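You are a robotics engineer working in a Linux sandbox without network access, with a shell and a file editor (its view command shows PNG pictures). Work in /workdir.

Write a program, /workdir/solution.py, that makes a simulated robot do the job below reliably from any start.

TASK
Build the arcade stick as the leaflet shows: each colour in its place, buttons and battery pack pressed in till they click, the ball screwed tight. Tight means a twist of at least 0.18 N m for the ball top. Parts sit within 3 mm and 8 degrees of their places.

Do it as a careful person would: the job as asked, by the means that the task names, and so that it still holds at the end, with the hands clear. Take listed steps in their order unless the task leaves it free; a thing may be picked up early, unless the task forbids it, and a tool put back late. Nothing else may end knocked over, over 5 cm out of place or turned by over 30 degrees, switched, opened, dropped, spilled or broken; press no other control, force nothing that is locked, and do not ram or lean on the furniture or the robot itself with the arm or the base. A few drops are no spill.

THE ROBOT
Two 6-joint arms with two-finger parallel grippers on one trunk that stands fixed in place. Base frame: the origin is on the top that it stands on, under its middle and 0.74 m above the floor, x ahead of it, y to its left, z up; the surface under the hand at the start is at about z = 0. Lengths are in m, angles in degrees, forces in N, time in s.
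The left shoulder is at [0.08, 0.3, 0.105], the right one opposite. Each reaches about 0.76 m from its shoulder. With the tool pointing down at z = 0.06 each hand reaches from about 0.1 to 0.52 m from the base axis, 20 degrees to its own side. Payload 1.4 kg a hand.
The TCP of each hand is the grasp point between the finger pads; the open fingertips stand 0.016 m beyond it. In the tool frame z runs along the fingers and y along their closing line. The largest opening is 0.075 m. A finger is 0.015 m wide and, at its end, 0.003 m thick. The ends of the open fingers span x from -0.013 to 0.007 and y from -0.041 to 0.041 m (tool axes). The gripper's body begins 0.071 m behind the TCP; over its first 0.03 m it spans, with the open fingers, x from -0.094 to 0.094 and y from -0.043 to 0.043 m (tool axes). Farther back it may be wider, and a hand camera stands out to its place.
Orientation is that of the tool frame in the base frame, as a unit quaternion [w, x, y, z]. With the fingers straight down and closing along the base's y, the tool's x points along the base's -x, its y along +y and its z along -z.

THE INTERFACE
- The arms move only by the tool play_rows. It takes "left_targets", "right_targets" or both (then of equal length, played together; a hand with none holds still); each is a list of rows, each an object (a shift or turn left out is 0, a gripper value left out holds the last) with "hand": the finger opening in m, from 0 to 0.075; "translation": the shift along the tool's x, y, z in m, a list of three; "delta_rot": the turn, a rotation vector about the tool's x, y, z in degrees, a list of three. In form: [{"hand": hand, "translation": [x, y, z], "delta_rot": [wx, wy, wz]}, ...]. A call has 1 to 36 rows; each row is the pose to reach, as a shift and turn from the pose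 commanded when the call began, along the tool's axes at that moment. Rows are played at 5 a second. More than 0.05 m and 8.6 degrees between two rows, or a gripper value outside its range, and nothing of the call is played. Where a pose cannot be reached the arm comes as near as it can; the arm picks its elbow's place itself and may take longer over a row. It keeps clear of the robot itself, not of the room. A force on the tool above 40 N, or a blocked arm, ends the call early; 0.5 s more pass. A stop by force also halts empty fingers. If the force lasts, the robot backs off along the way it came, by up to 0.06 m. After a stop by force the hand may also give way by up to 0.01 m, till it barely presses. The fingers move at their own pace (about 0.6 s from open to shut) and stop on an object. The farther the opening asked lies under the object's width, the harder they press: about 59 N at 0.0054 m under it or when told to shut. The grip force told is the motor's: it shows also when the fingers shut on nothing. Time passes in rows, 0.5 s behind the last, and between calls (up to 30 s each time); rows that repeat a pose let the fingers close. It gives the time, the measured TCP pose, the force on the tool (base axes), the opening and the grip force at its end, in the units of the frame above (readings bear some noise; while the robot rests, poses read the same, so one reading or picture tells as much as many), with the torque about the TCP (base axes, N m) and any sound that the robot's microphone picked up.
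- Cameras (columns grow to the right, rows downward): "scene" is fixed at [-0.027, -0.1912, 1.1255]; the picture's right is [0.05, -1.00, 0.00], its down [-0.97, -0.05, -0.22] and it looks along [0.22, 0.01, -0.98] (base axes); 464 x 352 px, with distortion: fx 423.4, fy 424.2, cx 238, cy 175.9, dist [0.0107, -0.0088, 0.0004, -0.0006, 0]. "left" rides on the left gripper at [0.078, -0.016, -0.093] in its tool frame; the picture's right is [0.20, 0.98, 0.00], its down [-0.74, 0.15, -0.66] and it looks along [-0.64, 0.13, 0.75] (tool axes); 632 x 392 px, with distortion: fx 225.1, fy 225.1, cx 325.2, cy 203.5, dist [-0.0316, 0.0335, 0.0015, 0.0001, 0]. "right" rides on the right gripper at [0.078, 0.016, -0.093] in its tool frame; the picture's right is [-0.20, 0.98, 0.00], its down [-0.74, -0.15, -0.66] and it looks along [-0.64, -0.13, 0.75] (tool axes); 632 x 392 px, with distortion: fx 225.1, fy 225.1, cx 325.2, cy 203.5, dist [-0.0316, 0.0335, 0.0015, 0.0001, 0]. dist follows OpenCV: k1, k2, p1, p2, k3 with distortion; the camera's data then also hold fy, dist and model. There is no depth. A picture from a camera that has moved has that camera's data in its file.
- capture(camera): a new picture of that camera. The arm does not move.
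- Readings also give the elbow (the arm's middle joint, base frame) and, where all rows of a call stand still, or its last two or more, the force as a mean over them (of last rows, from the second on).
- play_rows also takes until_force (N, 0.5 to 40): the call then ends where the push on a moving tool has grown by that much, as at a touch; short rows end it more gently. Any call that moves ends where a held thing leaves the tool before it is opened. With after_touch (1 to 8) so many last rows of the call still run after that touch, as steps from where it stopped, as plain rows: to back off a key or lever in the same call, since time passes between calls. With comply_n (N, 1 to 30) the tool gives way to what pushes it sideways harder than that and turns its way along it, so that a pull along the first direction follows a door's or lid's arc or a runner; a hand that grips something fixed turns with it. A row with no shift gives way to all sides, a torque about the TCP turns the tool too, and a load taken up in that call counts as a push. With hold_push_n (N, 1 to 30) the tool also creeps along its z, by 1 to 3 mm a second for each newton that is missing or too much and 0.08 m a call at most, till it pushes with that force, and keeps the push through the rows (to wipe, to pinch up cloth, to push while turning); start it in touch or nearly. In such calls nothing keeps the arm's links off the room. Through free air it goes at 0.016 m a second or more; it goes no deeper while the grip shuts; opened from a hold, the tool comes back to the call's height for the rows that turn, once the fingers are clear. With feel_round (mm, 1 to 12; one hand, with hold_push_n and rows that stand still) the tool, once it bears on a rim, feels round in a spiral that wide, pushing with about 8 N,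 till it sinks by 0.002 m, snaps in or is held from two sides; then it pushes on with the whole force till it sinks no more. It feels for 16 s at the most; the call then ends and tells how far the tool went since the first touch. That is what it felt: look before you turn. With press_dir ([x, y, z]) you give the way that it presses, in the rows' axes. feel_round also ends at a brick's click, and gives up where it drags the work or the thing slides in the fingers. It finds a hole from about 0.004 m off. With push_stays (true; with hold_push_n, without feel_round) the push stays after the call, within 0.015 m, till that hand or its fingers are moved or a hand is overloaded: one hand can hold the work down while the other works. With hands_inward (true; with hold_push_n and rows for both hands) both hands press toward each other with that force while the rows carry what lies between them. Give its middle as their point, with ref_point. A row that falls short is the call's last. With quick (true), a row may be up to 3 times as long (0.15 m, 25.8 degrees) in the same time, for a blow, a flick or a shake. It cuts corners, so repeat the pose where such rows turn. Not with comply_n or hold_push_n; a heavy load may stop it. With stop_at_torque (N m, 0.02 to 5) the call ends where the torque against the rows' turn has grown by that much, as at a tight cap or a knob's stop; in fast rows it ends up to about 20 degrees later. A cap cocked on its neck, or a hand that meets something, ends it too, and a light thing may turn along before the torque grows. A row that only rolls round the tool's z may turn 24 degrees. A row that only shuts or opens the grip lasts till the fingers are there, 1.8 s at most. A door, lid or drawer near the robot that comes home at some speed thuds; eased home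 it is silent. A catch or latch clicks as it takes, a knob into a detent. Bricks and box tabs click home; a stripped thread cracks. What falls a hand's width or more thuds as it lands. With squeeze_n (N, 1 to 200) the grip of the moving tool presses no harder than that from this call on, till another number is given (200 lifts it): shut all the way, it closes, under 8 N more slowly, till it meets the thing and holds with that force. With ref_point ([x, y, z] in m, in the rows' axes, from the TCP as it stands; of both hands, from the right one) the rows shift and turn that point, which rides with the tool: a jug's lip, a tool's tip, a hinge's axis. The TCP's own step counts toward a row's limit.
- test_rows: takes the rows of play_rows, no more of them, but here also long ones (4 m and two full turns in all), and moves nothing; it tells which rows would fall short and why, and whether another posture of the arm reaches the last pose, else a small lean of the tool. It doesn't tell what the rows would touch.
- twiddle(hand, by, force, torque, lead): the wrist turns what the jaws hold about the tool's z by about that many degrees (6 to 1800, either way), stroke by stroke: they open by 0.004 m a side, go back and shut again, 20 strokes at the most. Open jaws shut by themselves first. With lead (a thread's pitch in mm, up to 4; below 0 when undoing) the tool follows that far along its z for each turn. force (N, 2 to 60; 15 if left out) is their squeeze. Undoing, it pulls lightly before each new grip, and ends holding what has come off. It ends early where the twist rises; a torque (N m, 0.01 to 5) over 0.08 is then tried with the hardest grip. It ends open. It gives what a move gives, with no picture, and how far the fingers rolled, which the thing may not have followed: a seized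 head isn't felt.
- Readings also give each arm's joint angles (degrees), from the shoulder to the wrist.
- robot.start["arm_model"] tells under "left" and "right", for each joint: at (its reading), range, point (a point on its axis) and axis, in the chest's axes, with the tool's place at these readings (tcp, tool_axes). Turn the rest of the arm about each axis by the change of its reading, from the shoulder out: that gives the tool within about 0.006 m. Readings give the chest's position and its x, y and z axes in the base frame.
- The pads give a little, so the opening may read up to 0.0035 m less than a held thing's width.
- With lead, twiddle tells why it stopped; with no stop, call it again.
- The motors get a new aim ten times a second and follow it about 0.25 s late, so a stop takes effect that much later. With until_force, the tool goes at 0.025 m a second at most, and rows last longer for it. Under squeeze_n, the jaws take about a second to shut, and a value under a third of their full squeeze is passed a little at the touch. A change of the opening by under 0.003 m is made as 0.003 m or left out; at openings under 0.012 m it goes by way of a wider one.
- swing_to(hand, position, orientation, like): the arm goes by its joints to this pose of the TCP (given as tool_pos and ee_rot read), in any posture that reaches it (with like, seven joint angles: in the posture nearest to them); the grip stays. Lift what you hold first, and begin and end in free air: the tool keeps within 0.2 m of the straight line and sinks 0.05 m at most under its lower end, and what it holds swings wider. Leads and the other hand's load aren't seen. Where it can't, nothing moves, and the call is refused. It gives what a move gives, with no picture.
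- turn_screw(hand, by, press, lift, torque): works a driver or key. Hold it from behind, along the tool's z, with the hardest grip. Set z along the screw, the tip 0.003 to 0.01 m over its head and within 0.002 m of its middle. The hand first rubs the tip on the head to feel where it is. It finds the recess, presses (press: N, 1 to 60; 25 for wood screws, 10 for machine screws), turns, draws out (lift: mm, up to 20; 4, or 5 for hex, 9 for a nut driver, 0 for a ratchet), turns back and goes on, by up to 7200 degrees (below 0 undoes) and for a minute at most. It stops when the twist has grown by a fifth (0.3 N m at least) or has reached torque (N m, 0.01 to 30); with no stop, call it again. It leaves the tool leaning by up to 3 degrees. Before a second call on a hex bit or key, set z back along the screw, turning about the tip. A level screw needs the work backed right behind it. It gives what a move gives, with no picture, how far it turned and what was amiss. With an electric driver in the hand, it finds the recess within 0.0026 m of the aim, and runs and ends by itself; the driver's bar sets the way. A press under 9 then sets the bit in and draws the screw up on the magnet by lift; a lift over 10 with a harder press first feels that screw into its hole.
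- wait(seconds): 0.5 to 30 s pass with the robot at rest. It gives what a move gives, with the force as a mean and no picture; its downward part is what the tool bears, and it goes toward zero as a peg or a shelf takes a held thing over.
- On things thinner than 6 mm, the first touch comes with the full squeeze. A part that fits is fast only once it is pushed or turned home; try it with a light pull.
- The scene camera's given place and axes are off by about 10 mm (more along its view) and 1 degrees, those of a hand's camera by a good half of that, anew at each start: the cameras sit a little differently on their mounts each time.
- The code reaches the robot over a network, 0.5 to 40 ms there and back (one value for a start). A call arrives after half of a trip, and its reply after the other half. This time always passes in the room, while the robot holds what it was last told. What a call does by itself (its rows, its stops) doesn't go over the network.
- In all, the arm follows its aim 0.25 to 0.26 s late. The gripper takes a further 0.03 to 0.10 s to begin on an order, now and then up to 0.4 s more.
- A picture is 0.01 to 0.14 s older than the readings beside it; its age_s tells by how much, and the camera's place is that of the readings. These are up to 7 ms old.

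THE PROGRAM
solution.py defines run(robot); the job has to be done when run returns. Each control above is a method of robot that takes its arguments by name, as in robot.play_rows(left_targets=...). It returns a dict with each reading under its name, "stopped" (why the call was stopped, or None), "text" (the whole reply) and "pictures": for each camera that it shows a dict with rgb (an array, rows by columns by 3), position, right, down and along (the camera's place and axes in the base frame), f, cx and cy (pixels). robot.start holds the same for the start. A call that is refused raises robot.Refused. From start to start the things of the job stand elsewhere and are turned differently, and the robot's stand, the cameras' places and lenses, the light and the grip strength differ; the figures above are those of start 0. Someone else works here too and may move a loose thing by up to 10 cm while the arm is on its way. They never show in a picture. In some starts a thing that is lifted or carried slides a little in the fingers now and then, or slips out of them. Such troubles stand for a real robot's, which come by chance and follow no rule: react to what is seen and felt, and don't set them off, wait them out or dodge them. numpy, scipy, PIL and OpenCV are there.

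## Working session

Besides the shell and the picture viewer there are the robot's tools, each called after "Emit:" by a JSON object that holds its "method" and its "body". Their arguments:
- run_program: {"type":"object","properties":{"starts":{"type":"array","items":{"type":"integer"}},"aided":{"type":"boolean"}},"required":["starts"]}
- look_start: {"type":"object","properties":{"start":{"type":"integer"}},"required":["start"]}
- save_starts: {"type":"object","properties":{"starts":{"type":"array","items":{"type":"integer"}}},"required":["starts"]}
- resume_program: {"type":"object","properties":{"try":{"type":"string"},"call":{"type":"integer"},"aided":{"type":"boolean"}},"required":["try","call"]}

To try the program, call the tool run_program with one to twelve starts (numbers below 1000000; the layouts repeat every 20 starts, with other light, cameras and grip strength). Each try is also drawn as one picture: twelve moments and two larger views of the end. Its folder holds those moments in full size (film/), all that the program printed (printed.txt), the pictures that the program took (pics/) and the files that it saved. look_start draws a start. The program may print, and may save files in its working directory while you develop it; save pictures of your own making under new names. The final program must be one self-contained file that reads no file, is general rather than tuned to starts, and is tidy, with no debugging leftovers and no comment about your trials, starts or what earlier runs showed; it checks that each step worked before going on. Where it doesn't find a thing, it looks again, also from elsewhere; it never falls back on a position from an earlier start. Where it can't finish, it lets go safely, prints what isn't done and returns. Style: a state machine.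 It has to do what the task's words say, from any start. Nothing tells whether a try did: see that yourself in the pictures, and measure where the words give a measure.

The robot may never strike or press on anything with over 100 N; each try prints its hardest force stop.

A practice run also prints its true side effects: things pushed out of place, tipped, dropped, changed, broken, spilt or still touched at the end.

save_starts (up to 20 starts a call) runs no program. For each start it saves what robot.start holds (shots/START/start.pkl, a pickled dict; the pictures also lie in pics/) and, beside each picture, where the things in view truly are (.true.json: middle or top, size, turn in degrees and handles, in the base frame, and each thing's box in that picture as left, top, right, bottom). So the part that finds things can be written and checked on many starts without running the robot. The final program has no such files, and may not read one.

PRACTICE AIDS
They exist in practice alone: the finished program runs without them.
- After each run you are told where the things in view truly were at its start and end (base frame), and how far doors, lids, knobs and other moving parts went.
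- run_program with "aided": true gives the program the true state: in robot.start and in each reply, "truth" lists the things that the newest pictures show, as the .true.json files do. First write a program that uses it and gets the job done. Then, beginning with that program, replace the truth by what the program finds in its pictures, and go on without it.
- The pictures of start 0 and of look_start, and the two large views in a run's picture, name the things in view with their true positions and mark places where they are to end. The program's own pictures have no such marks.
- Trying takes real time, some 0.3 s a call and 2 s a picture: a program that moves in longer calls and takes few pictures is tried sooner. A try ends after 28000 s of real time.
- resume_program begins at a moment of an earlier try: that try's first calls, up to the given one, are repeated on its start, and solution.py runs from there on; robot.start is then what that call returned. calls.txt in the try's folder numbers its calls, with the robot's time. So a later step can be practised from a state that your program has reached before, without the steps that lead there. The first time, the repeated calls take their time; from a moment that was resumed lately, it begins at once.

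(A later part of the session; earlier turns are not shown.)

```bash
cd /workdir && cat src/s3.py
```

```text
# ---------------------------------------------------------------- pictures

NEUTRAL = (-0.16, 0.42)   # log(red / green) and log(blue / green) of a grey thing, the table's taken off
HUES = {"red": (-44, 8, 0.6), "pink": (8, 43, 0.36), "purple": (43, 85, 0.5), "blue": (105, 156, 0.45), "teal": (156, 200, 0.45),
        "green": (200, 252, 0.55), "yellow": (262, 285, 1.15), "orange": (285, 316, 1.05)}
SHADES = {"white": (0.6, 9), "grey": (0.25, 1.3), "black": (0, 0.6)}   # brightness, the table's being 1


class View:
    """A picture, its colours divided by the table's, with the lens and the pose of its camera."""

    def __init__(self, picture, wood=None):
        self.focal = np.array([picture["f"], picture.get("fy", picture["f"])])
        self.centre = np.array([picture["cx"], picture["cy"]])
        self.dist = np.array(picture.get("dist", np.zeros(5)), float)
        self.pose = shift(*picture["position"])
        axes = np.array([picture["right"], picture["down"], picture["along"]], float)
        self.pose[:3, :3] = Rotation.from_matrix(axes.T).as_matrix()
        rgb = cv2.GaussianBlur(picture["rgb"].astype(np.float32), (0, 0), 0.7)
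        self.wood = table_colour(rgb) if wood is None else wood
        self.rgb = rgb / self.wood
        self.hidden = np.zeros(rgb.shape[:2], np.uint8)   # what the robot or the case hides
        self.case = np.zeros(rgb.shape[:2], bool)

    def colours(self):
        """Masks of the table and of the kit's colours; white, grey and black share one."""
        r, g, b = np.moveaxis(cv2.GaussianBlur(self.rgb, (0, 0), 0.8) + 0.03, 2, 0)
        red, blue = np.log(r / g), np.log(b / g)
        hue, strength = np.degrees(np.arctan2(blue - NEUTRAL[1], red - NEUTRAL[0])), np.hypot(red - NEUTRAL[0], blue - NEUTRAL[1])
        masks = {name: ((hue - low) % 360 < high - low) & (strength > least) for name, (low, high, least) in HUES.items()}
        masks["wood"] = (red > -0.09) & (red < 0.22) & (blue > -0.6) & (blue < 0.15) & (g > 0.28)
        masks["plain"] = ((strength < 0.3) | ((g < 0.28) & (strength < 0.7))) & ~masks["wood"]
        return masks

    def table(self):
        """Mask of the wider stretches of wood."""
        mask = cv2.morphologyEx((self.colours["wood"] & (self.hidden == 0)).astype(np.uint8), cv2.MORPH_OPEN, disc(2))
        _, labels, stats, _ = cv2.connectedComponentsWithStats(mask)
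        return (stats[:, cv2.CC_STAT_AREA] > 1200)[labels] & (mask > 0)

    def pixels(self, points):
        """Pixels of points in the camera's frame; those behind it land far outside."""
        depth = np.maximum(points[..., 2], 1e-3)
        x, y = points[..., 0] / depth, points[..., 1] / depth
        k1, k2, p1, p2, k3 = self.dist
        r2 = np.minimum(x * x + y * y, 3.5)
        gain = 1 + r2 * (k1 + r2 * (k2 + r2 * k3))
        xy = np.clip(x * y, -2, 2)
        bent = np.stack([x * gain + 2 * p1 * xy + p2 * (r2 + 2 * np.minimum(x * x, r2)),
                         y * gain + 2 * p2 * xy + p1 * (r2 + 2 * np.minimum(y * y, r2))], -1)
        return np.clip(bent * self.focal + self.centre, -4000, 4000)

    def project(self, points):
        return self.pixels(carry(inv(self.pose), points))

    def on_level(self, pixel, height):
        """Where the ray of a pixel meets a level plane, or None."""
        lens = np.array([[self.focal[0], 0, self.centre[0]], [0, self.focal[1], self.centre[1]], [0, 0, 1]])
        ray = self.pose[:3, :3] @ np.r_[cv2.undistortPoints(np.array([[pixel]], float), lens, self.dist).ravel(), 1]
        if ray[2] > -0.2 * np.linalg.norm(ray):
            return None
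        return self.pose[:3, 3] + ray * (height - self.pose[2, 3]) / ray[2]

    def covered(self, pieces, grow=0):
        """Mask of convex pieces given in the camera's frame."""
        mask = np.zeros_like(self.hidden)
        for piece in pieces:
            if piece[:, 2].min() > 0.01:
                hull = cv2.convexHull(self.pixels(piece).astype(np.float32))
                cv2.fillConvexPoly(mask, np.round(hull * 16).astype(np.int32), 1, shift=4)
        return cv2.dilate(mask, disc(grow)) if grow else mask


def disc(radius):
    return cv2.getStructuringElement(cv2.MORPH_ELLIPSE, (2 * radius + 1,) * 2)


def sample(image, pixels, outside=None):
    """Values of an image at an array of pixels; beyond its rim the given value, else the rim's."""
    flat = pixels.reshape(-1, 2).astype(np.float32)
    grid = np.pad(flat, ((0, -len(flat) % 256 + 256), (0, 0))).reshape(-1, 256, 2)
    values = cv2.remap(image, grid, None, cv2.INTER_NEAREST if image.dtype == np.uint8 else cv2.INTER_LINEAR,
                       borderMode=cv2.BORDER_REPLICATE if outside is None else cv2.BORDER_CONSTANT, borderValue=outside or 0)
    return values.reshape((-1,) + image.shape[2:])[:len(flat)].reshape(pixels.shape[:-1] + image.shape[2:])


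def table_colour(rgb):
    """The usual colour of the wooden top: the commonest of the picture's warm colours."""
    pixels = rgb[::3, ::3].reshape(-1, 3) + 1
    warmth, redness = np.log(pixels[:, 0] / pixels[:, 2]), np.log(pixels[:, 0] / pixels[:, 1])
    wooden = (warmth > 0.5) & (warmth < 1.5) & (redness > 0.08) & (redness < 0.5) & (pixels[:, 1] > 50)
    return np.median(pixels[wooden] if wooden.sum() > 200 else pixels, axis=0).astype(np.float32)


# ---------------------------------------------------------------- fitting outlines
# An outline is an array of edge points, each with four vectors: its place, the way along the edge,
# the way out of the thing, and the mix of colours that is higher inside than outside.

DARK = -np.ones(3) / 3
ANY = np.zeros(3)      # an edge between any two colours
NOT_RED = np.array([-1.0, 0, 0])
TONES = {"red": (0.55, -0.65, -0.1), "yellow": (0.25, 0.3, -0.7), "green": (-0.8, 0.55, 0), "blue": (-0.75, 0, 0.45),
         "orange": (0.55, -0.1, -0.6), "purple": (0, -0.8, 0.5), "pink": (0.1, -0.75, 0.65), "teal": (-0.8, 0.35, 0.15),
         "white": (-0.45, 0, 0.8), "grey": (-1, 0, 0.6), "black": DARK}


def edge(start, end, count, outward, tone):
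    places = start + np.outer((np.arange(count) + 0.5) / count, end - start)
    return np.stack(np.broadcast_arrays(places, end - start, outward, tone), 1)


def loop(corners, spacing, tone):
    """Evenly spread edge points round a convex polygon."""
    sides = np.roll(corners, -1, 0) - corners
    lengths = np.linalg.norm(sides, axis=1)
    ends = np.cumsum(lengths)
    along = np.linspace(0, ends[-1], max(12, int(ends[-1] / spacing)), endpoint=False)
    side = np.searchsorted(ends, along, side="right")
    places = corners[side] + sides[side] * (1 - (ends[side] - along) / lengths[side])[:, None]
    return np.stack(np.broadcast_arrays(places, sides[side], places - corners.mean(0), tone), 1)


def silhouette(pose, piece, spacing, tone):
    """Outline of a convex piece at a pose in the camera's frame."""
    seen = carry(pose, piece)
    if seen[:, 2].min() < 0.01:
        return np.zeros((0, 4, 3))
    hull = cv2.convexHull((1000 * seen[:, :2] / seen[:, 2:]).astype(np.float32), returnPoints=False)
    return loop(piece[hull.ravel()], spacing, tone)


def in_picture(view, pose, outline, pieces):
    """The visible points of an outline, with their pixels and outward normals."""
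    places, along, outward = (outline[:, i] for i in range(3))
    pixels = view.pixels(carry(pose, places))
    along, outward = (view.pixels(carry(pose, places + 1e-4 * way / np.linalg.norm(way, axis=1)[:, None])) - pixels
                      for way in (along, outward))
    normals = along[:, ::-1] * [1, -1] / (np.linalg.norm(along, axis=1)[:, None] + 1e-12)
    normals *= np.sign((normals * outward).sum(1))[:, None]
    visible = (sample(view.hidden, pixels + 3 * normals, 1) == 0) & (sample(view.hidden, pixels - 3 * normals, 1) == 0)
    if pieces:
        visible &= sample(view.covered([carry(pose, piece) for piece in pieces]), pixels + 2 * normals) == 0
    return outline[visible], pixels[visible], normals[visible]


def contrast(differences, tones):
    return np.where(tones.any(-1), (differences * tones).sum(-1), 0.6 * np.linalg.norm(differences, axis=-1))


def nearest_edges(view, pixels, normals, tones, reach):
    """Offset along each normal to the most telling edge, and whether there is one."""
    step = 0.5 if reach < 7 else 1.0
    offsets = np.arange(-reach - 4 * step, reach + 4.5 * step, step)
    beside = np.array([-1.0, 0, 1])[:, None] * (normals[:, None, None, ::-1] * [1, -1])
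    profiles = sample(view.rgb, pixels[:, None, None] + offsets[:, None, None] * normals[:, None, None] + beside).mean(2)
    drop = contrast(-ndimage.gaussian_filter1d(profiles, 1.3, axis=1, order=1, mode="nearest") / step, tones[:, None])
    before, here, after, offsets = drop[:, 2:-4], drop[:, 3:-3], drop[:, 4:-2], offsets[3:-3]
    peaks = np.where((here >= before) & (here >= after) & (here > 0.01), here, 0)
    best = (np.sqrt(peaks) * np.exp(-0.5 * (offsets / reach) ** 2)).argmax(1)
    a, b, c, peak = (values[np.arange(len(best)), best] for values in (before, here, after, peaks))
    return offsets[best] + step * np.clip((a - c) / (2 * (a - 2 * b + c) - 1e-9), -1, 1), peak > 0


@dataclass
class Fit:
    pose: np.ndarray    # in the camera's frame
    hits: int           # outline points that lie on an edge of the picture
    share: float        # their share of the visible ones

    def beats(self, share):
        """Whether its share is above a given one, by more than a small outline may owe to chance."""
        return self.share > share + 10 / (1 + self.hits)


def fit_outline(sights, expected, leeway, reaches, start=None):
    """Pose in the camera's frame that lays outlines on the edges of pictures.

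    sights: pairs of a view and a function that gives the outline and the hiding pieces at a pose.
    leeway: how far the pose may well differ from the expected one, along and about its own axes.
    """
    pose = expected if start is None else start
    leeway, nudges = np.asarray(leeway, float), np.diag([1e-5] * 3 + [1e-2] * 3)
    misses, seen = np.zeros(0), 0
    for reach in reaches:
        matches, seen = [], 0
        for view, model in sights:
            outline, pixels, normals = in_picture(view, pose, *model(pose))
            if len(outline):
                offsets, found = nearest_edges(view, pixels, normals, outline[:, 3], reach)
                matches.append((view, outline[found, 0], (pixels + offsets[:, None] * normals)[found], normals[found]))
                seen += len(outline)
        if not matches:
            return Fit(pose, 0, 0.0)

        def miss(trial):
            return np.concatenate([((view.pixels(carry(trial, places)) - targets) * normals).sum(1)
                                   for view, places, targets, normals in matches])

        misses = miss(pose)
        slopes = np.stack([(miss(pose @ from_step(nudge)) - misses) / nudge.sum() for nudge in nudges], 1)
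        off, step = to_step(inv(expected) @ pose), np.zeros(6)
        for scale in reach * np.array([0.6, 0.4, 0.25, 0.25]):
            weights = 1 / (1 + ((misses + slopes @ step) / scale) ** 2) / (0.5 + scale) ** 2
            stiffness = slopes.T @ (slopes * weights[:, None]) + np.diag(leeway ** -2)
            step = -np.linalg.solve(stiffness, slopes.T @ (weights * misses) + off / leeway ** 2)
        pose = pose @ from_step(step)
        misses = miss(pose)
    hits = int((np.abs(misses) < 0.9).sum())
    return Fit(pose, hits, hits / max(seen, 1))


def likely_poses(sights, expected, spans, counts, gap, how_many):
    """The poses of a grid round the expected one where the outlines show the best contrast."""
    axes = [np.linspace(-span, span, count) if count > 1 else [0.0] for span, count in zip(spans, counts)]
    steps = np.array(list(itertools.product(*axes)))
    poses = np.tile(np.eye(4), (len(steps), 1, 1))
    poses[:, :3, :3], poses[:, :3, 3] = Rotation.from_rotvec(steps[:, 3:], degrees=True).as_matrix(), steps[:, :3]
    poses = (expected @ poses).astype(np.float32)
    score = np.zeros(len(poses))
    for view, model in sights:
        outline, _, normals = in_picture(view, expected, *model(expected))
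        every = 1 + len(outline) // 150
        outline, normals = outline[::every], normals[::every]
        smooth = cv2.GaussianBlur(view.rgb, (0, 0), gap / 2.5)
        pixels = view.pixels(outline[:, 0].astype(np.float32) @ poses[:, :3, :3].transpose(0, 2, 1) + poses[:, None, :3, 3])
        inner, outer = sample(smooth, pixels - gap * normals), sample(smooth, pixels + gap * normals)
        score += np.tanh(contrast(inner - outer, outline[:, 3]) / 0.12).sum(1)
    grid = score.reshape(counts)
    score[(grid < ndimage.maximum_filter(grid, 3)).ravel()] = -np.inf
    return [poses[i].astype(float) for i in np.argsort(-score)[:how_many]]


def finger_model(side, opening):
    """The edges of both fingers that stand out against what lies beyond them."""
    lines = []
    for sign in (-1, 1):
        corners = (FINGER + [0, opening / 2, 0]) * [1, sign, 1]
        spans = [(0, 1, 0.2, 0.8, 2, (0, 0, 1)), (1, 2, 0.05, 0.85, 8, (0, sign, 0)), (2, 3, 0.1, 0.9, 10, (0, sign, 0))]
        if opening / 2 - 0.016 * sign * side > 0.008 and opening > 0.03:
            spans += [(0, 4, 0.15, 0.85, 4, (0, 0, 1)), (4, 5, 0.05, 0.85, 14, (0, -sign, 0))]
        for a, b, begin, end, count, outward in spans:
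            way = corners[b] - corners[a]
            lines.append(edge(corners[a] + begin * way, corners[a] + end * way, count, np.array(outward, float), DARK))
    outline = np.vstack(lines)
    return lambda pose: (outline, [])


def part_model(kind, tone=ANY):
    """A part's silhouette and the edges within it."""
    spacing = min(2 * MM, kind.radius / 7)
    creases = [loop(crease, spacing, ANY) for crease in kind.creases]

    def model(pose):
        outline = np.vstack([silhouette(pose, piece, spacing, ANY) for piece in kind.pieces] + creases)
        eye = inv(pose)[:3, 3]
        outline = outline[~kind.hides(outline[:, 0], eye)]
        across = np.cross(outline[:, 1], eye - outline[:, 0])
        across *= (1.2 * MM * np.sign((across * outline[:, 2]).sum(1)) / np.linalg.norm(across, axis=1))[:, None]
        beyond = outline[:, 0] + across + 0.5 * (outline[:, 0] - eye)
        outline[~kind.hides(beyond, eye), 3] = tone
        return outline, []

    return model


def case_model(parts):
    """The panel's rim, its open holes and the coloured parts that sit in it."""
    rim = loop(PANEL, 8 * MM, NOT_RED)
    holes, seated = [], []
    for part in parts:
        if part.placed:
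            pieces = part.kind.pieces[1:] if part.kind in HOLES else part.kind.pieces
            seated += [(carry(part.home, piece), part.colour) for piece in pieces]
        elif part.kind in HOLES:
            holes.append(loop(HOLES[part.kind] + np.r_[part.home[:2, 3], 0], 4 * MM, DARK))

    def model(pose):
        lower = rim.copy()
        facing = np.cross(rim[:, 1], inv(pose)[:3, 3] - rim[:, 0])[:, 2] < 0
        lower[facing, 0, 2] -= PANEL_THICKNESS
        bright = [silhouette(pose, piece, 5 * MM, np.array(TONES[colour])) for piece, colour in seated if colour not in ("black", "grey")]
        return np.vstack([lower] + holes + bright), [piece for piece, _ in seated] + [SHAFT_BODY]

    return model


def fit_mount(side, views):
    """Pose of a hand's camera in its tool frame, from the fingers in pictures given with their openings."""
    sights = [(view, finger_model(side, opening)) for view, opening in views]
    for view, _ in views:
        view.hidden[:] = 0
    nominal = inv(camera_mount(side))
    starts = likely_poses(sights[:4], nominal, [0.018] * 3 + [0] * 3, [21] * 3 + [1] * 3, 3, 4)
    fits = [fit_outline(sights, nominal, [0.01] * 3 + [0.25] * 3, (6, 4, 3, 2), start) for start in starts]
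    return max(fits, key=lambda fit: fit.hits)


def fit_case(view, parts, case, wide):
    """Pose of the case in a hand's view, looked for close to the expected one or widely round it."""
    sights, expected = [(view, case_model(parts))], inv(view.pose) @ case
    leeway = [0.03] * 3 + [4] * 3
    if not wide:
        return fit_outline(sights, expected, leeway, (10, 6, 4, 2.5, 2))
    starts = likely_poses(sights, expected, [0.05, 0.05, 0.015, 0, 0, 9], [21, 21, 3, 1, 1, 7], 5, 6)
    fits = [fit_outline(sights, expected, leeway, (16, 12, 9, 6, 4, 2.5, 2), start) for start in starts]
    return max(fits, key=lambda fit: fit.hits)


@dataclass(eq=False)
class Sighting:
    kind: Kind
    colour: str
    pose: np.ndarray
    score: float      # how well the part explains the picture, from 0 to 1
    eye: np.ndarray   # place of the camera

    @property
    def worth(self):
        return self.score / (0.1 + np.linalg.norm(self.eye - self.pose[:3, 3]))

    @property
    def vote(self):
        """Near views and those from the side tell shapes apart best."""
        way = self.eye - self.pose[:3, 3]
        return self.score * (way[:2] @ way[:2] + 0.05 * way[2] ** 2) / (way @ way) ** 2


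class Thing:
    """A loose part, taken for what its sightings vote for."""

    def __init__(self, rivals):
        self.votes, self.sightings = collections.Counter(), {}
        self.add(rivals)

    def add(self, rivals):
        for seen in rivals:
            key = seen.kind, seen.colour
            self.votes[key] += seen.vote
            if seen.worth >= 0.9 * self.sightings.get(key, seen).worth:
                self.sightings[key] = seen
        best = self.sightings[max(self.votes, key=self.votes.get)]
        self.kind, self.colour, self.pose, self.worth = best.kind, best.colour, best.pose, best.worth

    def shape(self, part):
        """The part's shape, upright or toppled, that it is most like."""
        return max(part.shapes, key=lambda shape: self.votes[shape, part.colour])

    def doubt(self, part):
        """Notes that it didn't behave as that part would."""
        self.votes[self.shape(part), part.colour] *= 0.7
        self.worth *= 0.5

    def likeness(self, part):
        return self.votes[self.shape(part), part.colour] / max(self.votes.values())


def family(colour):
    return colour if colour in HUES else "plain"


def judge(view, kind, colour, fit, least_shown=0.7):
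    """How well a fitted part explains the picture, from 0 to 1, and the share of wood round it."""
    mask = view.covered([carry(fit.pose, piece) for piece in kind.pieces])
    shown = view.hidden == 0
    inside, ring = (cv2.erode(mask, disc(2)) > 0) & shown, (cv2.dilate(mask, disc(5)) > cv2.dilate(mask, disc(2))) & shown & ~view.case
    if inside.sum() < 15 or ring.sum() < 15 or fit.hits < 10:
        return 0.0, 0.0
    if mask[[0, -1]].any() or mask[:, [0, -1]].any() or shown[mask > 0].mean() < least_shown:
        return 0.0, 0.0
    low, high = SHADES.get(colour, (0, 9))
    fill = view.colours[family(colour)][inside].mean() * (low < np.percentile(view.rgb[inside, 1], 70) < high)
    return fit.share * min(1, fill / 0.6), view.colours["wood"][ring].mean()


def fit_standing(view, kind, model, expected, reaches, rise):
    """Fits a part that stands near a pose in the camera's frame, its height in doubt by the given rise."""
    return fit_outline([(view, model)], expected, [0.01, 0.01, rise, 0.01, 0.01, 0.01 if kind.symmetry == ROUND else 15], reaches)


def locate(view, kind, colour, place, span, least=0.35):
    """Pose of a part that stands within a span of a place and at its height, or None."""
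    count, fits = 1 + 2 * round(span / (2 * MM)), []
    for model in (part_model(kind, TONES[colour]), part_model(kind)):
        starts = likely_poses([(view, model)], inv(view.pose) @ place, [span, span, 0, 0, 0, 16],
                              [count, count, 1, 1, 1, 1 if kind.symmetry == ROUND else 9], 2.5, 3)
        fits += [fit_standing(view, kind, model, start, (4, 3, 2), 1e-4) for start in starts]
    scores = [judge(view, kind, colour, fit, 0.25)[0] for fit in fits]
    best = max(range(len(fits)), key=lambda index: scores[index] * fits[index].hits)
    print("   locate", np.round(scores, 2), [fit.hits for fit in fits], mm((view.pose @ fits[best].pose - place)[:3, 3]))  #D
    return level(view.pose @ fits[best].pose, place[2, 3]) if scores[best] > least else None


def fit_held(view, kind, expected):
    """Pose in the camera's frame of a part between the fingers, which may have slid along them or pivoted."""
    sights, pivot = [(view, part_model(kind))], shift(z=kind.waist)
    firm, slid, pivoted = ([x, 0.0005, z, 0.3, tilt, 0.3] for x, z, tilt in ((0.004, 0.0005, 0.5), (0.01, 0.005, 0.5), (0.01, 0.005, 8)))
    guesses = [(1.0, expected, firm, 0), (0.75, expected, slid, 0.008)]
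    if kind in (BIG_BUTTON, PACK):
        guesses += [(0.65, expected @ pivot @ turn("y", tilt) @ inv(pivot), pivoted, 0.008) for tilt in (-36, -24, -12, 12, 24, 36)]
    fits = [(trust, fit_outline(sights, pose, leeway, (4, 3, 2), start)) for trust, pose, leeway, drop in guesses
            for start in likely_poses(sights, pose, [0.008, 0, drop, 0, 0, 0], [11, 1, 9 if drop else 1, 1, 1, 1], 2, 2)]
    return max(fits, key=lambda pair: pair[0] * pair[1].hits * pair[1].share)[1]


def blobs(view, colour):
    """Middles and areas of the patches of a colour beside the case."""
    own, found = view.colours[family(colour)] & (view.hidden == 0) & ~view.case, []
    for low, high in {(0, 9), {"white": (0.8, 9), "black": (0, 0.3)}.get(colour, (0, 9))}:
        mask = cv2.morphologyEx((own & (view.rgb[..., 1] > low) & (view.rgb[..., 1] < high)).astype(np.uint8), cv2.MORPH_CLOSE, disc(2))
        _, _, stats, middles = cv2.connectedComponentsWithStats(cv2.morphologyEx(mask, cv2.MORPH_OPEN, disc(2)))
        found += [(middle, area) for middle, area in zip(middles[1:], stats[1:, cv2.CC_STAT_AREA])
                  if all(np.linalg.norm(middle - other) > 2 for other, _ in found)]
    return found


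def detect(view, wanted):
    """For each thing on the table, sightings of the wanted (kind, colour) pairs that it may be, best first."""
    sightings = [explain(view, kind, colour, *blob) for kind, colour in wanted for blob in blobs(view, colour)]
    found = []
    for seen in sorted(filter(None, sightings), key=lambda seen: -seen.score):
        rivals = next((rivals for rivals in found if is_same(rivals[0], seen, view)), None)
        if rivals is None and seen.score > 0.45:
            found.append([seen])
        elif rivals and all((rival.kind, rival.colour) != (seen.kind, seen.colour) for rival in rivals):
            rivals.append(seen)
    return found


def is_same(one, other, view):
    """Whether two sightings of like colour fall together, on the table or along the line of sight."""
    first, second = (carry(inv(view.pose) @ seen.pose, np.array([0, 0, seen.kind.height / 2])) for seen in (one, other))
    aside = np.linalg.norm(np.cross(first, second)) / np.linalg.norm(first)
    near = apart(one.pose, other.pose) < 0.02 or (aside < 0.012 and apart(one.pose, other.pose) < 0.06)
    return near and family(one.colour) == family(other.colour)


def explain(view, kind, colour, middle, area):
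    """The sighting of a part that best explains a blob, or None."""
    place = view.on_level(middle, 0.55 * kind.height)
    if place is None or np.linalg.norm(place - view.pose[:3, 3]) > 0.45:
        return None
    tries = []
    for yaw in range(0, kind.symmetry, 30):
        pose = shift(*place[:2]) @ turn("z", yaw)
        size = view.covered([carry(inv(view.pose) @ pose, piece) for piece in kind.pieces]).sum()
        if 0.3 < area / (1 + size) < 1.5:
            reaches = (12, 8, 5, 3, 2) if size > 2000 else (8, 5, 3, 2)
            fit = fit_standing(view, kind, part_model(kind, TONES[colour]), inv(view.pose) @ pose, reaches, 2 * MM)
            score, wood = judge(view, kind, colour, fit)
            pose = view.pose @ fit.pose
            score *= min(1, wood / (0.4 if colour in HUES else 0.6)) * (abs(pose[2, 3]) < 0.01) * (0.75 if kind is BALL else 1)
            score *= min(1, 2 * fit.hits / len(part_model(kind)(fit.pose)[0])) if score else 0
            tries.append(Sighting(kind, colour, pose, score, view.pose[:3, 3]))
    return max(tries, key=lambda seen: seen.score, default=None)


def is_gone(view, thing):
    """Whether a view shows bare table where a part was seen."""
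    pose = inv(view.pose) @ thing.pose
    mask = view.covered([carry(pose, piece) for piece in thing.kind.pieces], 3) > 0
    if np.linalg.norm(pose[:3, 3]) > 0.35 or mask[[0, -1]].any() or mask[:, [0, -1]].any() or not mask.any():
        return False
    return (view.colours["wood"] & (view.hidden == 0))[mask].mean() > 0.85


def find_stray(view, case, parts, part):
    """Pose of a patch of a part's colour on the panel, its x along the patch, or None."""
    pose, shade = inv(view.pose) @ case, view.rgb[..., 1]
    seated = [carry(pose @ other.home, piece) for other in parts if other.placed for piece in other.kind.pieces]
    holes = [carry(pose, HOLES[other.kind] + np.r_[other.home[:2, 3], 0]) for other in parts if other.kind in HOLES]
    panel = cv2.erode(view.covered([carry(pose, PANEL)]), disc(2)) > (view.covered(seated + [carry(pose, SHAFT_BODY)], 3) | view.hidden)
    bare = panel & (view.covered(holes, 2) == 0)
    if bare.sum() < 500:
        return None
    low, high = np.median(shade[bare]) * np.array({"white": (1.6, 99), "grey": (1.3, 99), "black": (0, 0.6)}.get(part.colour, (0, 99)))
    own = (panel & view.colours[family(part.colour)] & (shade > low) & (shade < high)).astype(np.uint8)
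    _, labels = cv2.connectedComponents(cv2.morphologyEx(cv2.morphologyEx(own, cv2.MORPH_CLOSE, disc(1)), cv2.MORPH_OPEN, disc(2)))
    areas = np.bincount(labels[bare & (labels > 0)], minlength=1)
    pixels = np.argwhere(labels == areas.argmax())[::7, ::-1] if areas.any() else []
    points = np.array([point for pixel in pixels if (point := view.on_level(pixel, case[2, 3] + 0.4 * part.kind.height)) is not None])
    if len(points) < 5:
        return None
    along = np.linalg.svd(points - points.mean(0), full_matrices=False)[2][0]
    place = shift(*points.mean(0)[:2], case[2, 3]) @ turn("z", np.degrees(np.arctan2(along[1], along[0])))
    size = view.covered([carry(inv(view.pose) @ place, piece) for piece in part.kind.pieces]).sum()
    print("   stray", mm(place[:3, 3]), areas.max(), size)  #D
    return place if 0.2 * size < areas.max() < 1.6 * size else None
```

```bash
cd /workdir && cat src/s4.py src/s5.py
```

```text
# ---------------------------------------------------------------- the arms

PLAY = np.array([0.18, 0.6, 0.5, 0.48, 0.34, 0.3])   # how far friction makes each joint trail its aim
READY = np.array([0, -10, 108, 80, 90, 0.0])
FOLDED = np.array([0, -45, 108, 77, 90, 0.0])
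FORWARD = np.array([0, 18, 70, 84, 90, 0.0])
RAISED = np.array([0, -20, 50, 40, 90, 0.0])
TRAVEL_HEIGHT = 0.145 + FLANGE_TO_TCP[2, 3]          # of the flange: what the hand holds clears the shaft
WIDE_OPEN = 75 * MM


class Interrupted(Exception):
    """The robot ended a move early."""


class Arm:
    """One arm. Its joint readings plus the calibrated offsets give the true pose of the tool."""

    def __init__(self, robot, name):
        self.robot, self.name, self.side = robot, name, SIDES[name]
        self.mount = self.sighted_mount = camera_mount(self.side)
        self.base, self.offsets = np.eye(4), np.zeros(6)
        self.wood = self.lens = None
        self.calibrated = self.heard_snap = False
        self.elbow_room = 0.06      # how far the elbow may swing out sideways
        self.read(robot.start)
        self.aim, self.heading = self.q, np.zeros(6)

    def read(self, reply):
        pose = shift(*reply[self.name + "_tool_pos"])
        pose[:3, :3] = Rotation.from_quat(np.roll(reply[self.name + "_ee_rot"], -1)).as_matrix()
        self.q, self.opening = inverse(self.side, pose), reply[self.name + "_opening"]
        self.push, self.twist = reply[self.name + "_ft_force"][2], reply[self.name + "_wrist_torque"][2]
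        self.heard_snap |= "snap" in reply["text"].partition("heard")[2]
        return reply

    def tool_at(self, q):
        return self.base @ forward(self.side, q + self.offsets)

    def joints_for(self, tool):
        return inverse(self.side, inv(self.base) @ tool) - self.offsets

    def calibrate(self, sightings):
        """Fits the arm's errors to pairs of joint readings and true camera poses; returns the worst miss."""
        def misses(x):
            skew = from_step(np.r_[0, 0, 0, x[9:]]) @ self.sighted_mount
            return np.array([to_step(inv(camera) @ shift(*x[:3]) @ forward(self.side, q + x[3:9]) @ skew) for q, camera in sightings])

        usual = np.array([0.025, 0.025, 0.008, 1.5, 1, 1, 3, 2, 3, 0.5, 0.5, 0.3])
        x = usual * least_squares(lambda z: np.r_[(misses(z * usual) / ([MM] * 3 + [0.25] * 3)).ravel(), z], np.zeros(12), loss="soft_l1", f_scale=2).x
        worst = np.linalg.norm(misses(x)[:, :3], axis=1).max()
        self.base, self.offsets, self.mount = shift(*x[:3]), x[3:9], from_step(np.r_[0, 0, 0, x[9:]]) @ self.sighted_mount
        return worst

    @property
    def tool(self):
        return self.tool_at(self.q)

    @property
    def foot(self):
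        """Pose of the arm's foot, as the hand finds it when it is near."""
        return shift(*(self.tool_at(READY) - forward(self.side, READY))[:3, 3]) @ foot(self.side)

    def rows(self, path, **extra):
        back = inv(forward(self.side, self.aim))
        steps = [to_step(back @ forward(self.side, q)) for q in path]
        for before, step in zip(steps, steps[1:]):
            if np.linalg.norm(step[3:] - before[3:]) > 180:
                step[3:] *= 1 - 360 / np.linalg.norm(step[3:])
        return {self.name + "_targets": [dict(translation=step[:3].tolist(), delta_rot=step[3:].tolist(), **extra) for step in steps]}

    def anchor(self):
        """Sets the aim to where the arm is, after a call that has moved the aim by itself."""
        pose = forward(self.side, self.q)
        self.aim, self.heading = self.q, np.zeros(6)
        try:
            self.read(self.robot.swing_to(hand=self.name, position=pose[:3, 3].tolist(), like=np.insert(self.q, 2, 0).tolist(),
                                          orientation=np.roll(Rotation.from_matrix(pose[:3, :3]).as_quat(), 1).tolist()))
        except self.robot.Refused:
            pass

    def play(self, aims, hand=None, **options):
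        """Plays joint aims."""
        spaced = []
        for before, aim in zip([self.aim] + aims, aims):
            step = to_step(inv(forward(self.side, before)) @ forward(self.side, aim))
            count = 1 + int(max(np.linalg.norm(step[:3]) / 0.042, np.linalg.norm(step[3:]) / 7.5))
            spaced += list(np.linspace(before, aim, count + 1)[1:])
        for chunk in np.array_split(np.array(spaced), 1 + (len(spaced) - 1) // 36):
            rows = self.rows(chunk) if hand is None else self.rows(chunk, hand=float(min(hand, WIDE_OPEN)))
            reply = self.read(self.robot.play_rows(**rows, **options))
            self.aim = chunk[-1]
            if reply["stopped"] or "short by" in reply["text"]:
                self.anchor()
                raise Interrupted(reply["stopped"] or "a row fell short")

    def follow(self, path, hand=None, **options):
        """Goes through joint readings, each joint's aim leading by what friction holds it back."""
        slack = PLAY * np.where(self.heading == 0, 1, 2.5)
        lead, last, aims = np.clip(self.aim - self.q, -slack, slack), self.q, []
        for q in path:
            moving = np.abs(q - last) > np.where((q - last) * self.heading > 0, 0.03, 0.09)
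            way = np.where(moving, np.sign(q - last), self.heading)
            lead = np.where(moving & ((way != self.heading) | (lead * way < 0.4 * PLAY)), way * PLAY, lead)
            last, self.heading = np.where(moving, q, last), way
            aims.append(np.clip(last + lead, JOINT_LOW, JOINT_HIGH))
        self.play(aims + aims[-1:], hand, **options)

    def line(self, tool, pace=0.012):
        """Joint readings along the straight way to a pose."""
        start = self.tool
        step = to_step(inv(start) @ tool)
        count = 1 + int(max(np.linalg.norm(step[:3]) / pace, np.linalg.norm(step[3:]) / 4))
        return [self.joints_for(start @ from_step(step * (i + 1) / count)) for i in range(count)]

    def glide(self, tool, pace=0.012):
        self.follow(self.line(tool, pace))

    def settle(self, tool, within=0.8 * MM, tries=7):
        """Goes to a pose in free air and corrects what friction leaves."""
        for attempt in range(tries):
            error = self.tool[:3, 3] - tool[:3, 3]
            if np.hypot(*error[:2]) < within and abs(error[2]) < 1.3 * within and np.linalg.norm(to_step(inv(tool) @ self.tool)[3:]) < 1.2:
                return
            if attempt == 3 and np.linalg.norm(error) > 2.5 * MM:
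                self.anchor()
            self.glide(tool)

    def touch(self, tool, beyond=8 * MM, pace=0.004):
        """Lowers the hand to a pose and aims past it, so that it rests lightly on what it meets."""
        self.glide(shift(z=-beyond) @ tool, pace)
        self.heading = np.zeros(6)

    def feel(self, tool, height, pace=0.004):
        """Lowers the hand till it rests on something, expected with the fingertips at a height; returns their height."""
        for _ in range(3):
            self.touch(with_tips_at(tool, height), pace=pace)
            if tip_height(self.tool) > height - 4 * MM:
                break
            height = tip_height(self.tool)
        return tip_height(self.tool)

    def force(self, motion):
        """Moves the aim of a hand that bears on something, by a motion in the base frame."""
        self.heading = np.zeros(6)
        start = self.tool_at(self.aim)
        step = to_step(inv(start) @ motion @ start)
        self.play([self.joints_for(start @ from_step(step * share)) for share in (0.33, 0.67, 1, 1)])

    def rub(self, radius, bearing, ease):
        """Takes the aim of a hand that rests on something to and fro, in three directions from a bearing and eased upward."""
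        middle = shift(z=ease) @ self.tool_at(self.aim)
        points = [turn("z", bearing + angle) @ shift(radius * share) for angle in (0, 60, 120) for share in (0.5, 1, 1, 0.5, 0, -0.5, -1, -1, -0.5, 0)]
        self.play([self.joints_for(shift(*point[:3, 3]) @ middle) for point in points] + [self.aim] * 3)

    def relax(self):
        """Takes the push off the hand without moving it."""
        self.heading = np.zeros(6)
        self.play([self.q] * 2)

    def rise(self, height):
        """Lifts the hand straight up, leaning it where the wrist's range ends."""
        start = self.tool
        self.follow([self.eased(shift(z=z) @ start) for z in np.linspace(0, height, 2 + int(abs(height) / 0.012))[1:]])

    def eased(self, tool):
        return self.eased_at(stance_of(self.side, inv(self.base) @ tool))

    def eased_at(self, stance):
        """Joint readings for a stance, the hand pitched forward as far as the wrist's range demands."""
        for pitch in range(40):
            q = joints_at(self.side, stance - [0, 0, 0, pitch, 0, 0]) - self.offsets
            if q[3] < JOINT_HIGH[3] - 2 and q[2] > JOINT_LOW[2] + 8:
                break
        return q

    def grip(self, opening, **options):
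        self.play([self.aim] * 2, opening, **options)

    def way_to(self, q, via=None):
        """Joint readings for a trip: up, across round the arm's own foot and the mast, and down."""
        first, last = (stance_of(self.side, forward(self.side, end + self.offsets)) for end in (self.q, q))
        tops = [np.r_[end[:2], max(end[2], TRAVEL_HEIGHT - self.base[2, 3]), min(end[3], 180), end[4:]] for end in (first, last)]
        if via is not None:
            tops[1:1] = [np.r_[via, top[2:]] for top in tops]
        stops, path = [first] + tops + [last], []
        for a, b in zip(stops, stops[1:]):
            length = max(np.linalg.norm(b[:3] - a[:3]) / 0.026, np.abs(b[3:] - a[3:]).max() / 5)
            for share in (1 - np.cos(np.linspace(0, np.pi, 3 + int(length))[1:])) / 2 if length > 0.05 else ():
                stance = a + share * (b - a)
                for centre, berth in ((foot(self.side)[:2, 3], 0.2), (np.zeros(2), 0.17)):
                    ends = [min(berth, np.linalg.norm(end[:2] - centre)) for end in (a, b)]
                    away = stance[:2] - centre
                    stance[:2] = centre + away * max(1, (ends[0] + share * (ends[1] - ends[0])) / np.linalg.norm(away))
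                path.append(self.eased_at(stance))
        return path + [q]

    def allows(self, q):
        """Whether joint readings are in range, keep the elbow from swinging out sideways and the arm off the mast."""
        _, elbow, _, flange, _ = links(self.side, q)
        start = foot(self.side)[:2, 3]
        way = flange[:2, 3] - start
        mast = np.linalg.norm(start + way * np.clip(-(start @ way) / (way @ way), 0, 1))
        return joint_room(q) > 0 and mast > 0.075 and (q[0] < 0 or self.side * (start[1] - elbow[1, 3]) < self.elbow_room)

    def crowding(self, q, opening):
        """A cost for bringing the hand near the feet, or near the arm's own shoulder and upper arm."""
        shoulder, *_, read = links(self.side, q)
        skewed = shift(*read[:3, 3] - self.tool_at(q)[:3, 3]) @ self.tool_at(q)
        balls = hand_balls(self.side, round(opening, 3))
        middles, radii = np.vstack([carry(read, balls[:, :3]), carry(skewed, balls[:, :3])]), np.tile(balls[:, 3], 2)
        boxes = [(foot(side), (0, 0, -73), (20, 86, 14), 22) for side in SIDES.values()]
        boxes += [(shoulder, (0, 0, 0), (0, 0, 0), 44), (shoulder, (0, 0, 130), (15, 15, 130), 15), (foot(-self.side), (0, 0, 0), (0, 0, 300), 65)]
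        gaps = [np.linalg.norm(np.maximum(np.abs(carry(inv(frame), middles) / MM - middle) - half, 0), axis=1) - rounding - radii / MM
                for frame, middle, half, rounding in boxes]
        return np.interp(np.min(gaps), (-40, 3, 8, 14, 25, 50), (1000, 120, 50, 14, 3, 0))

    def passes(self, path, strict=True):
        """Whether the robot finds a path in reach and clear of itself."""
        if strict and not all(self.allows(q) for q in path):
            return False
        path = path[::-1][::1 + len(path) // 30][::-1]
        try:
            return "fall short" not in self.robot.test_rows(**self.rows(path))["text"]
        except self.robot.Refused:
            return False

    def body(self, q):
        """Convex pieces round the links and the gripper."""
        frames = self.base @ np.array(links(self.side, q + self.offsets))
        cube = np.array(list(itertools.product((-0.045, 0.045), repeat=3)))
        joints = [foot(self.side) @ shift(z=-0.06)] + list(frames[:-1])
        pieces = [np.vstack([carry(a, cube), carry(b, cube)]) for a, b in zip(joints, joints[1:])]
        return pieces + [carry(frames[-1], piece) for piece in fingers(self.opening) + [PALM, CAMERA]]

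    def fold(self, q):
        if np.abs(self.q - q).max() > 3:
            self.follow(list(np.linspace(self.q, q, 9)[1:]))

    def underside(self, q, opening):
        """Points on the lower faces of the hand and of the wrist's motor at joint readings."""
        _, _, wrist, _, tool = links(self.side, q + self.offsets)
        return np.vstack([carry(self.base @ tool, hand_points(round(opening, 3))), carry(self.base @ wrist, WRIST_MOTOR)])

    def find_camera(self):
        """Finds where the camera sits on the hand from the look of the fingers; returns whether they were made out."""
        views = []
        for opening in (75, 55, 35, 15):
            self.grip(opening * MM)
            views.append((self.look(), self.opening))
        fit = fit_mount(self.side, views)
        self.mount = self.sighted_mount = inv(fit.pose)
        self.lens = views[-1][0]
        hand = self.lens.covered([carry(fit.pose, piece) for piece in fingers(self.opening) + [PALM]])
        self.lens.hidden = cv2.dilate(np.pad(hand[1:-1, 1:-1], 1, constant_values=1), disc(20))
        return fit.share > 0.7

    def look(self):
        view = View(self.robot.capture(camera=self.name)["pictures"][self.name], self.wood)
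        view.pose = self.tool @ self.mount
        view.hidden = view.covered([carry(inv(self.mount), piece) for piece in fingers(self.opening) + [PALM]], 2)
        return view


# ---------------------------------------------------------------- the room

class Room:
    """A map of the table: for each cell, a height above which it has been seen to be free."""
    CELL, CORNER, SHAPE, TALL = 0.005, np.array([-0.2, -0.95]), (190, 380), 0.4

    def __init__(self):
        self.cells = np.moveaxis(np.indices(self.SHAPE), 0, 2) * self.CELL + self.CORNER
        self.heights = np.full(self.SHAPE, self.TALL, np.float32)

    def level(self, height):
        return np.dstack([self.cells, np.full(self.SHAPE, height)]).astype(np.float32)

    def carve(self, view, free, farthest, lowest=0.0):
        """Lowers the map to the rays of the pixels that are marked as free."""
        free = cv2.erode(free.astype(np.uint8), disc(1))
        for height in np.arange(lowest, 0.17, 0.02):
            points = carry(inv(view.pose).astype(np.float32), self.level(height))
            near = (points[..., 2] > 0.03) & (np.linalg.norm(points, axis=2) < farthest) & (self.heights > height)
            self.heights[near] = np.where(sample(free, view.pixels(points[near]), 0), height, self.heights[near])

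    def breadth(self, side):
        """How far the bare table has been seen to reach to a side."""
        reaches = np.where(self.heights == 0, -side * self.cells[..., 1], 0).max(1)
        return np.percentile(reaches[reaches > 0], 85)

    def tops(self):
        """The heights, with what stands free far ahead taken to lean back, as the leaflet does."""
        tall = cv2.morphologyEx((self.heights > 0.17).astype(np.uint8), cv2.MORPH_CLOSE, disc(2))
        table = self.heights == 0
        between = np.maximum.accumulate(table, 1) & np.maximum.accumulate(table[:, ::-1], 1)[:, ::-1]
        leaning = (tall > 0) & between & (self.cells[..., 0] > 0.3)
        slope = np.minimum(0.02 + 2 * self.CELL * np.cumsum(leaning, 0), 0.28)
        return np.where(leaning, slope, self.heights).astype(np.float32)

    def stamp(self, heights, corners, height):
        """Sets the cells under a convex thing to its height."""
        hull = cv2.convexHull(((corners[:, :2] - self.CORNER) / self.CELL)[:, ::-1].astype(np.float32))
        cv2.fillConvexPoly(heights, np.round(hull * 16).astype(np.int32), float(height), shift=4)

    def at(self, heights, points):
        return sample(heights, ((points[..., :2] - self.CORNER) / self.CELL)[..., ::-1], self.TALL)


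def find_case(view, room):
    """Rough pose of the case in the scene camera's view: a dark panel with wood round it."""
    dark = (view.rgb[..., 1] < 0.75) & (view.rgb[..., 2] > 1.3 * view.rgb[..., 1])
    evidence = np.where(view.colours["wood"], -1, np.where(dark, 1, -0.5)) * (view.hidden == 0)
    plan = sample(evidence.astype(np.float32), view.project(room.level(PANEL_HEIGHT)), 0)
    offsets = (np.moveaxis(np.indices((81, 81)), 0, 2) - 40) * room.CELL
    best = (-np.inf, None)
    for yaw in range(-180, 0, 3):
        beyond = (np.abs(offsets @ turn("z", yaw)[:2, :2]) - PANEL[:, :2].max(0)).max(2)
        score = cv2.filter2D(plan, -1, (beyond < 0).astype(np.float32) - ((beyond >= 0) & (beyond < 0.025)))
        score[(room.cells[..., 0] < 0.12) | (room.cells[..., 0] > 0.5)] = -np.inf
        cell = np.unravel_index(score.argmax(), score.shape)
        if score[cell] > best[0]:
            best = score[cell], shift(*room.cells[cell], PANEL_HEIGHT) @ turn("z", yaw)
    return best[1]


class Clearance:
    """Tells how badly points of an arm crowd what stands on the table."""
    RINGS = ((-9, 3000), (-5, 1500), (-2, 1000), (1, 1000), (2, 200), (4, 30), (7, 4))   # cells of margin and their weight

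    def __init__(self, room, heights):
        self.room, self.heights = room, heights
        self.walls = [(side, room.breadth(side)) for side in SIDES.values()]
        self.maps = [((cv2.dilate if cells > 0 else cv2.erode)(heights, disc(abs(cells))), weight) for cells, weight in self.RINGS]

    def free(self, points, radius):
        """Whether the table is bare within a radius of each point."""
        return self.room.at(cv2.dilate(self.heights, disc(round(radius / Room.CELL))), points) < 0.002

    def cost(self, points):
        """A cost for each set of points; above 1 they come within a centimetre of something."""
        points = np.asarray(points)
        total = sum(np.interp((-side * points[..., 1]).max(1) - breadth, (-0.03, -0.008, 0.003, 0.2), (0, 6, 60, 2500)) for side, breadth in self.walls)
        for heights, weight in self.maps:
            tops = self.room.at(heights, points)
            depths = np.where(tops > 0.002, np.clip(tops + 0.004 - points[..., 2], 0, 0.012), 0)
            total += weight * (depths.max(1) + 0.1 * depths.sum(1))
        return total

    def of_arm(self, arm, path, opening):
        """The worst cost along a path of joint readings, the arm's own body included."""
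        return self.cost([arm.underside(q, opening) for q in path]).max() + max(arm.crowding(q, opening) for q in path)
```

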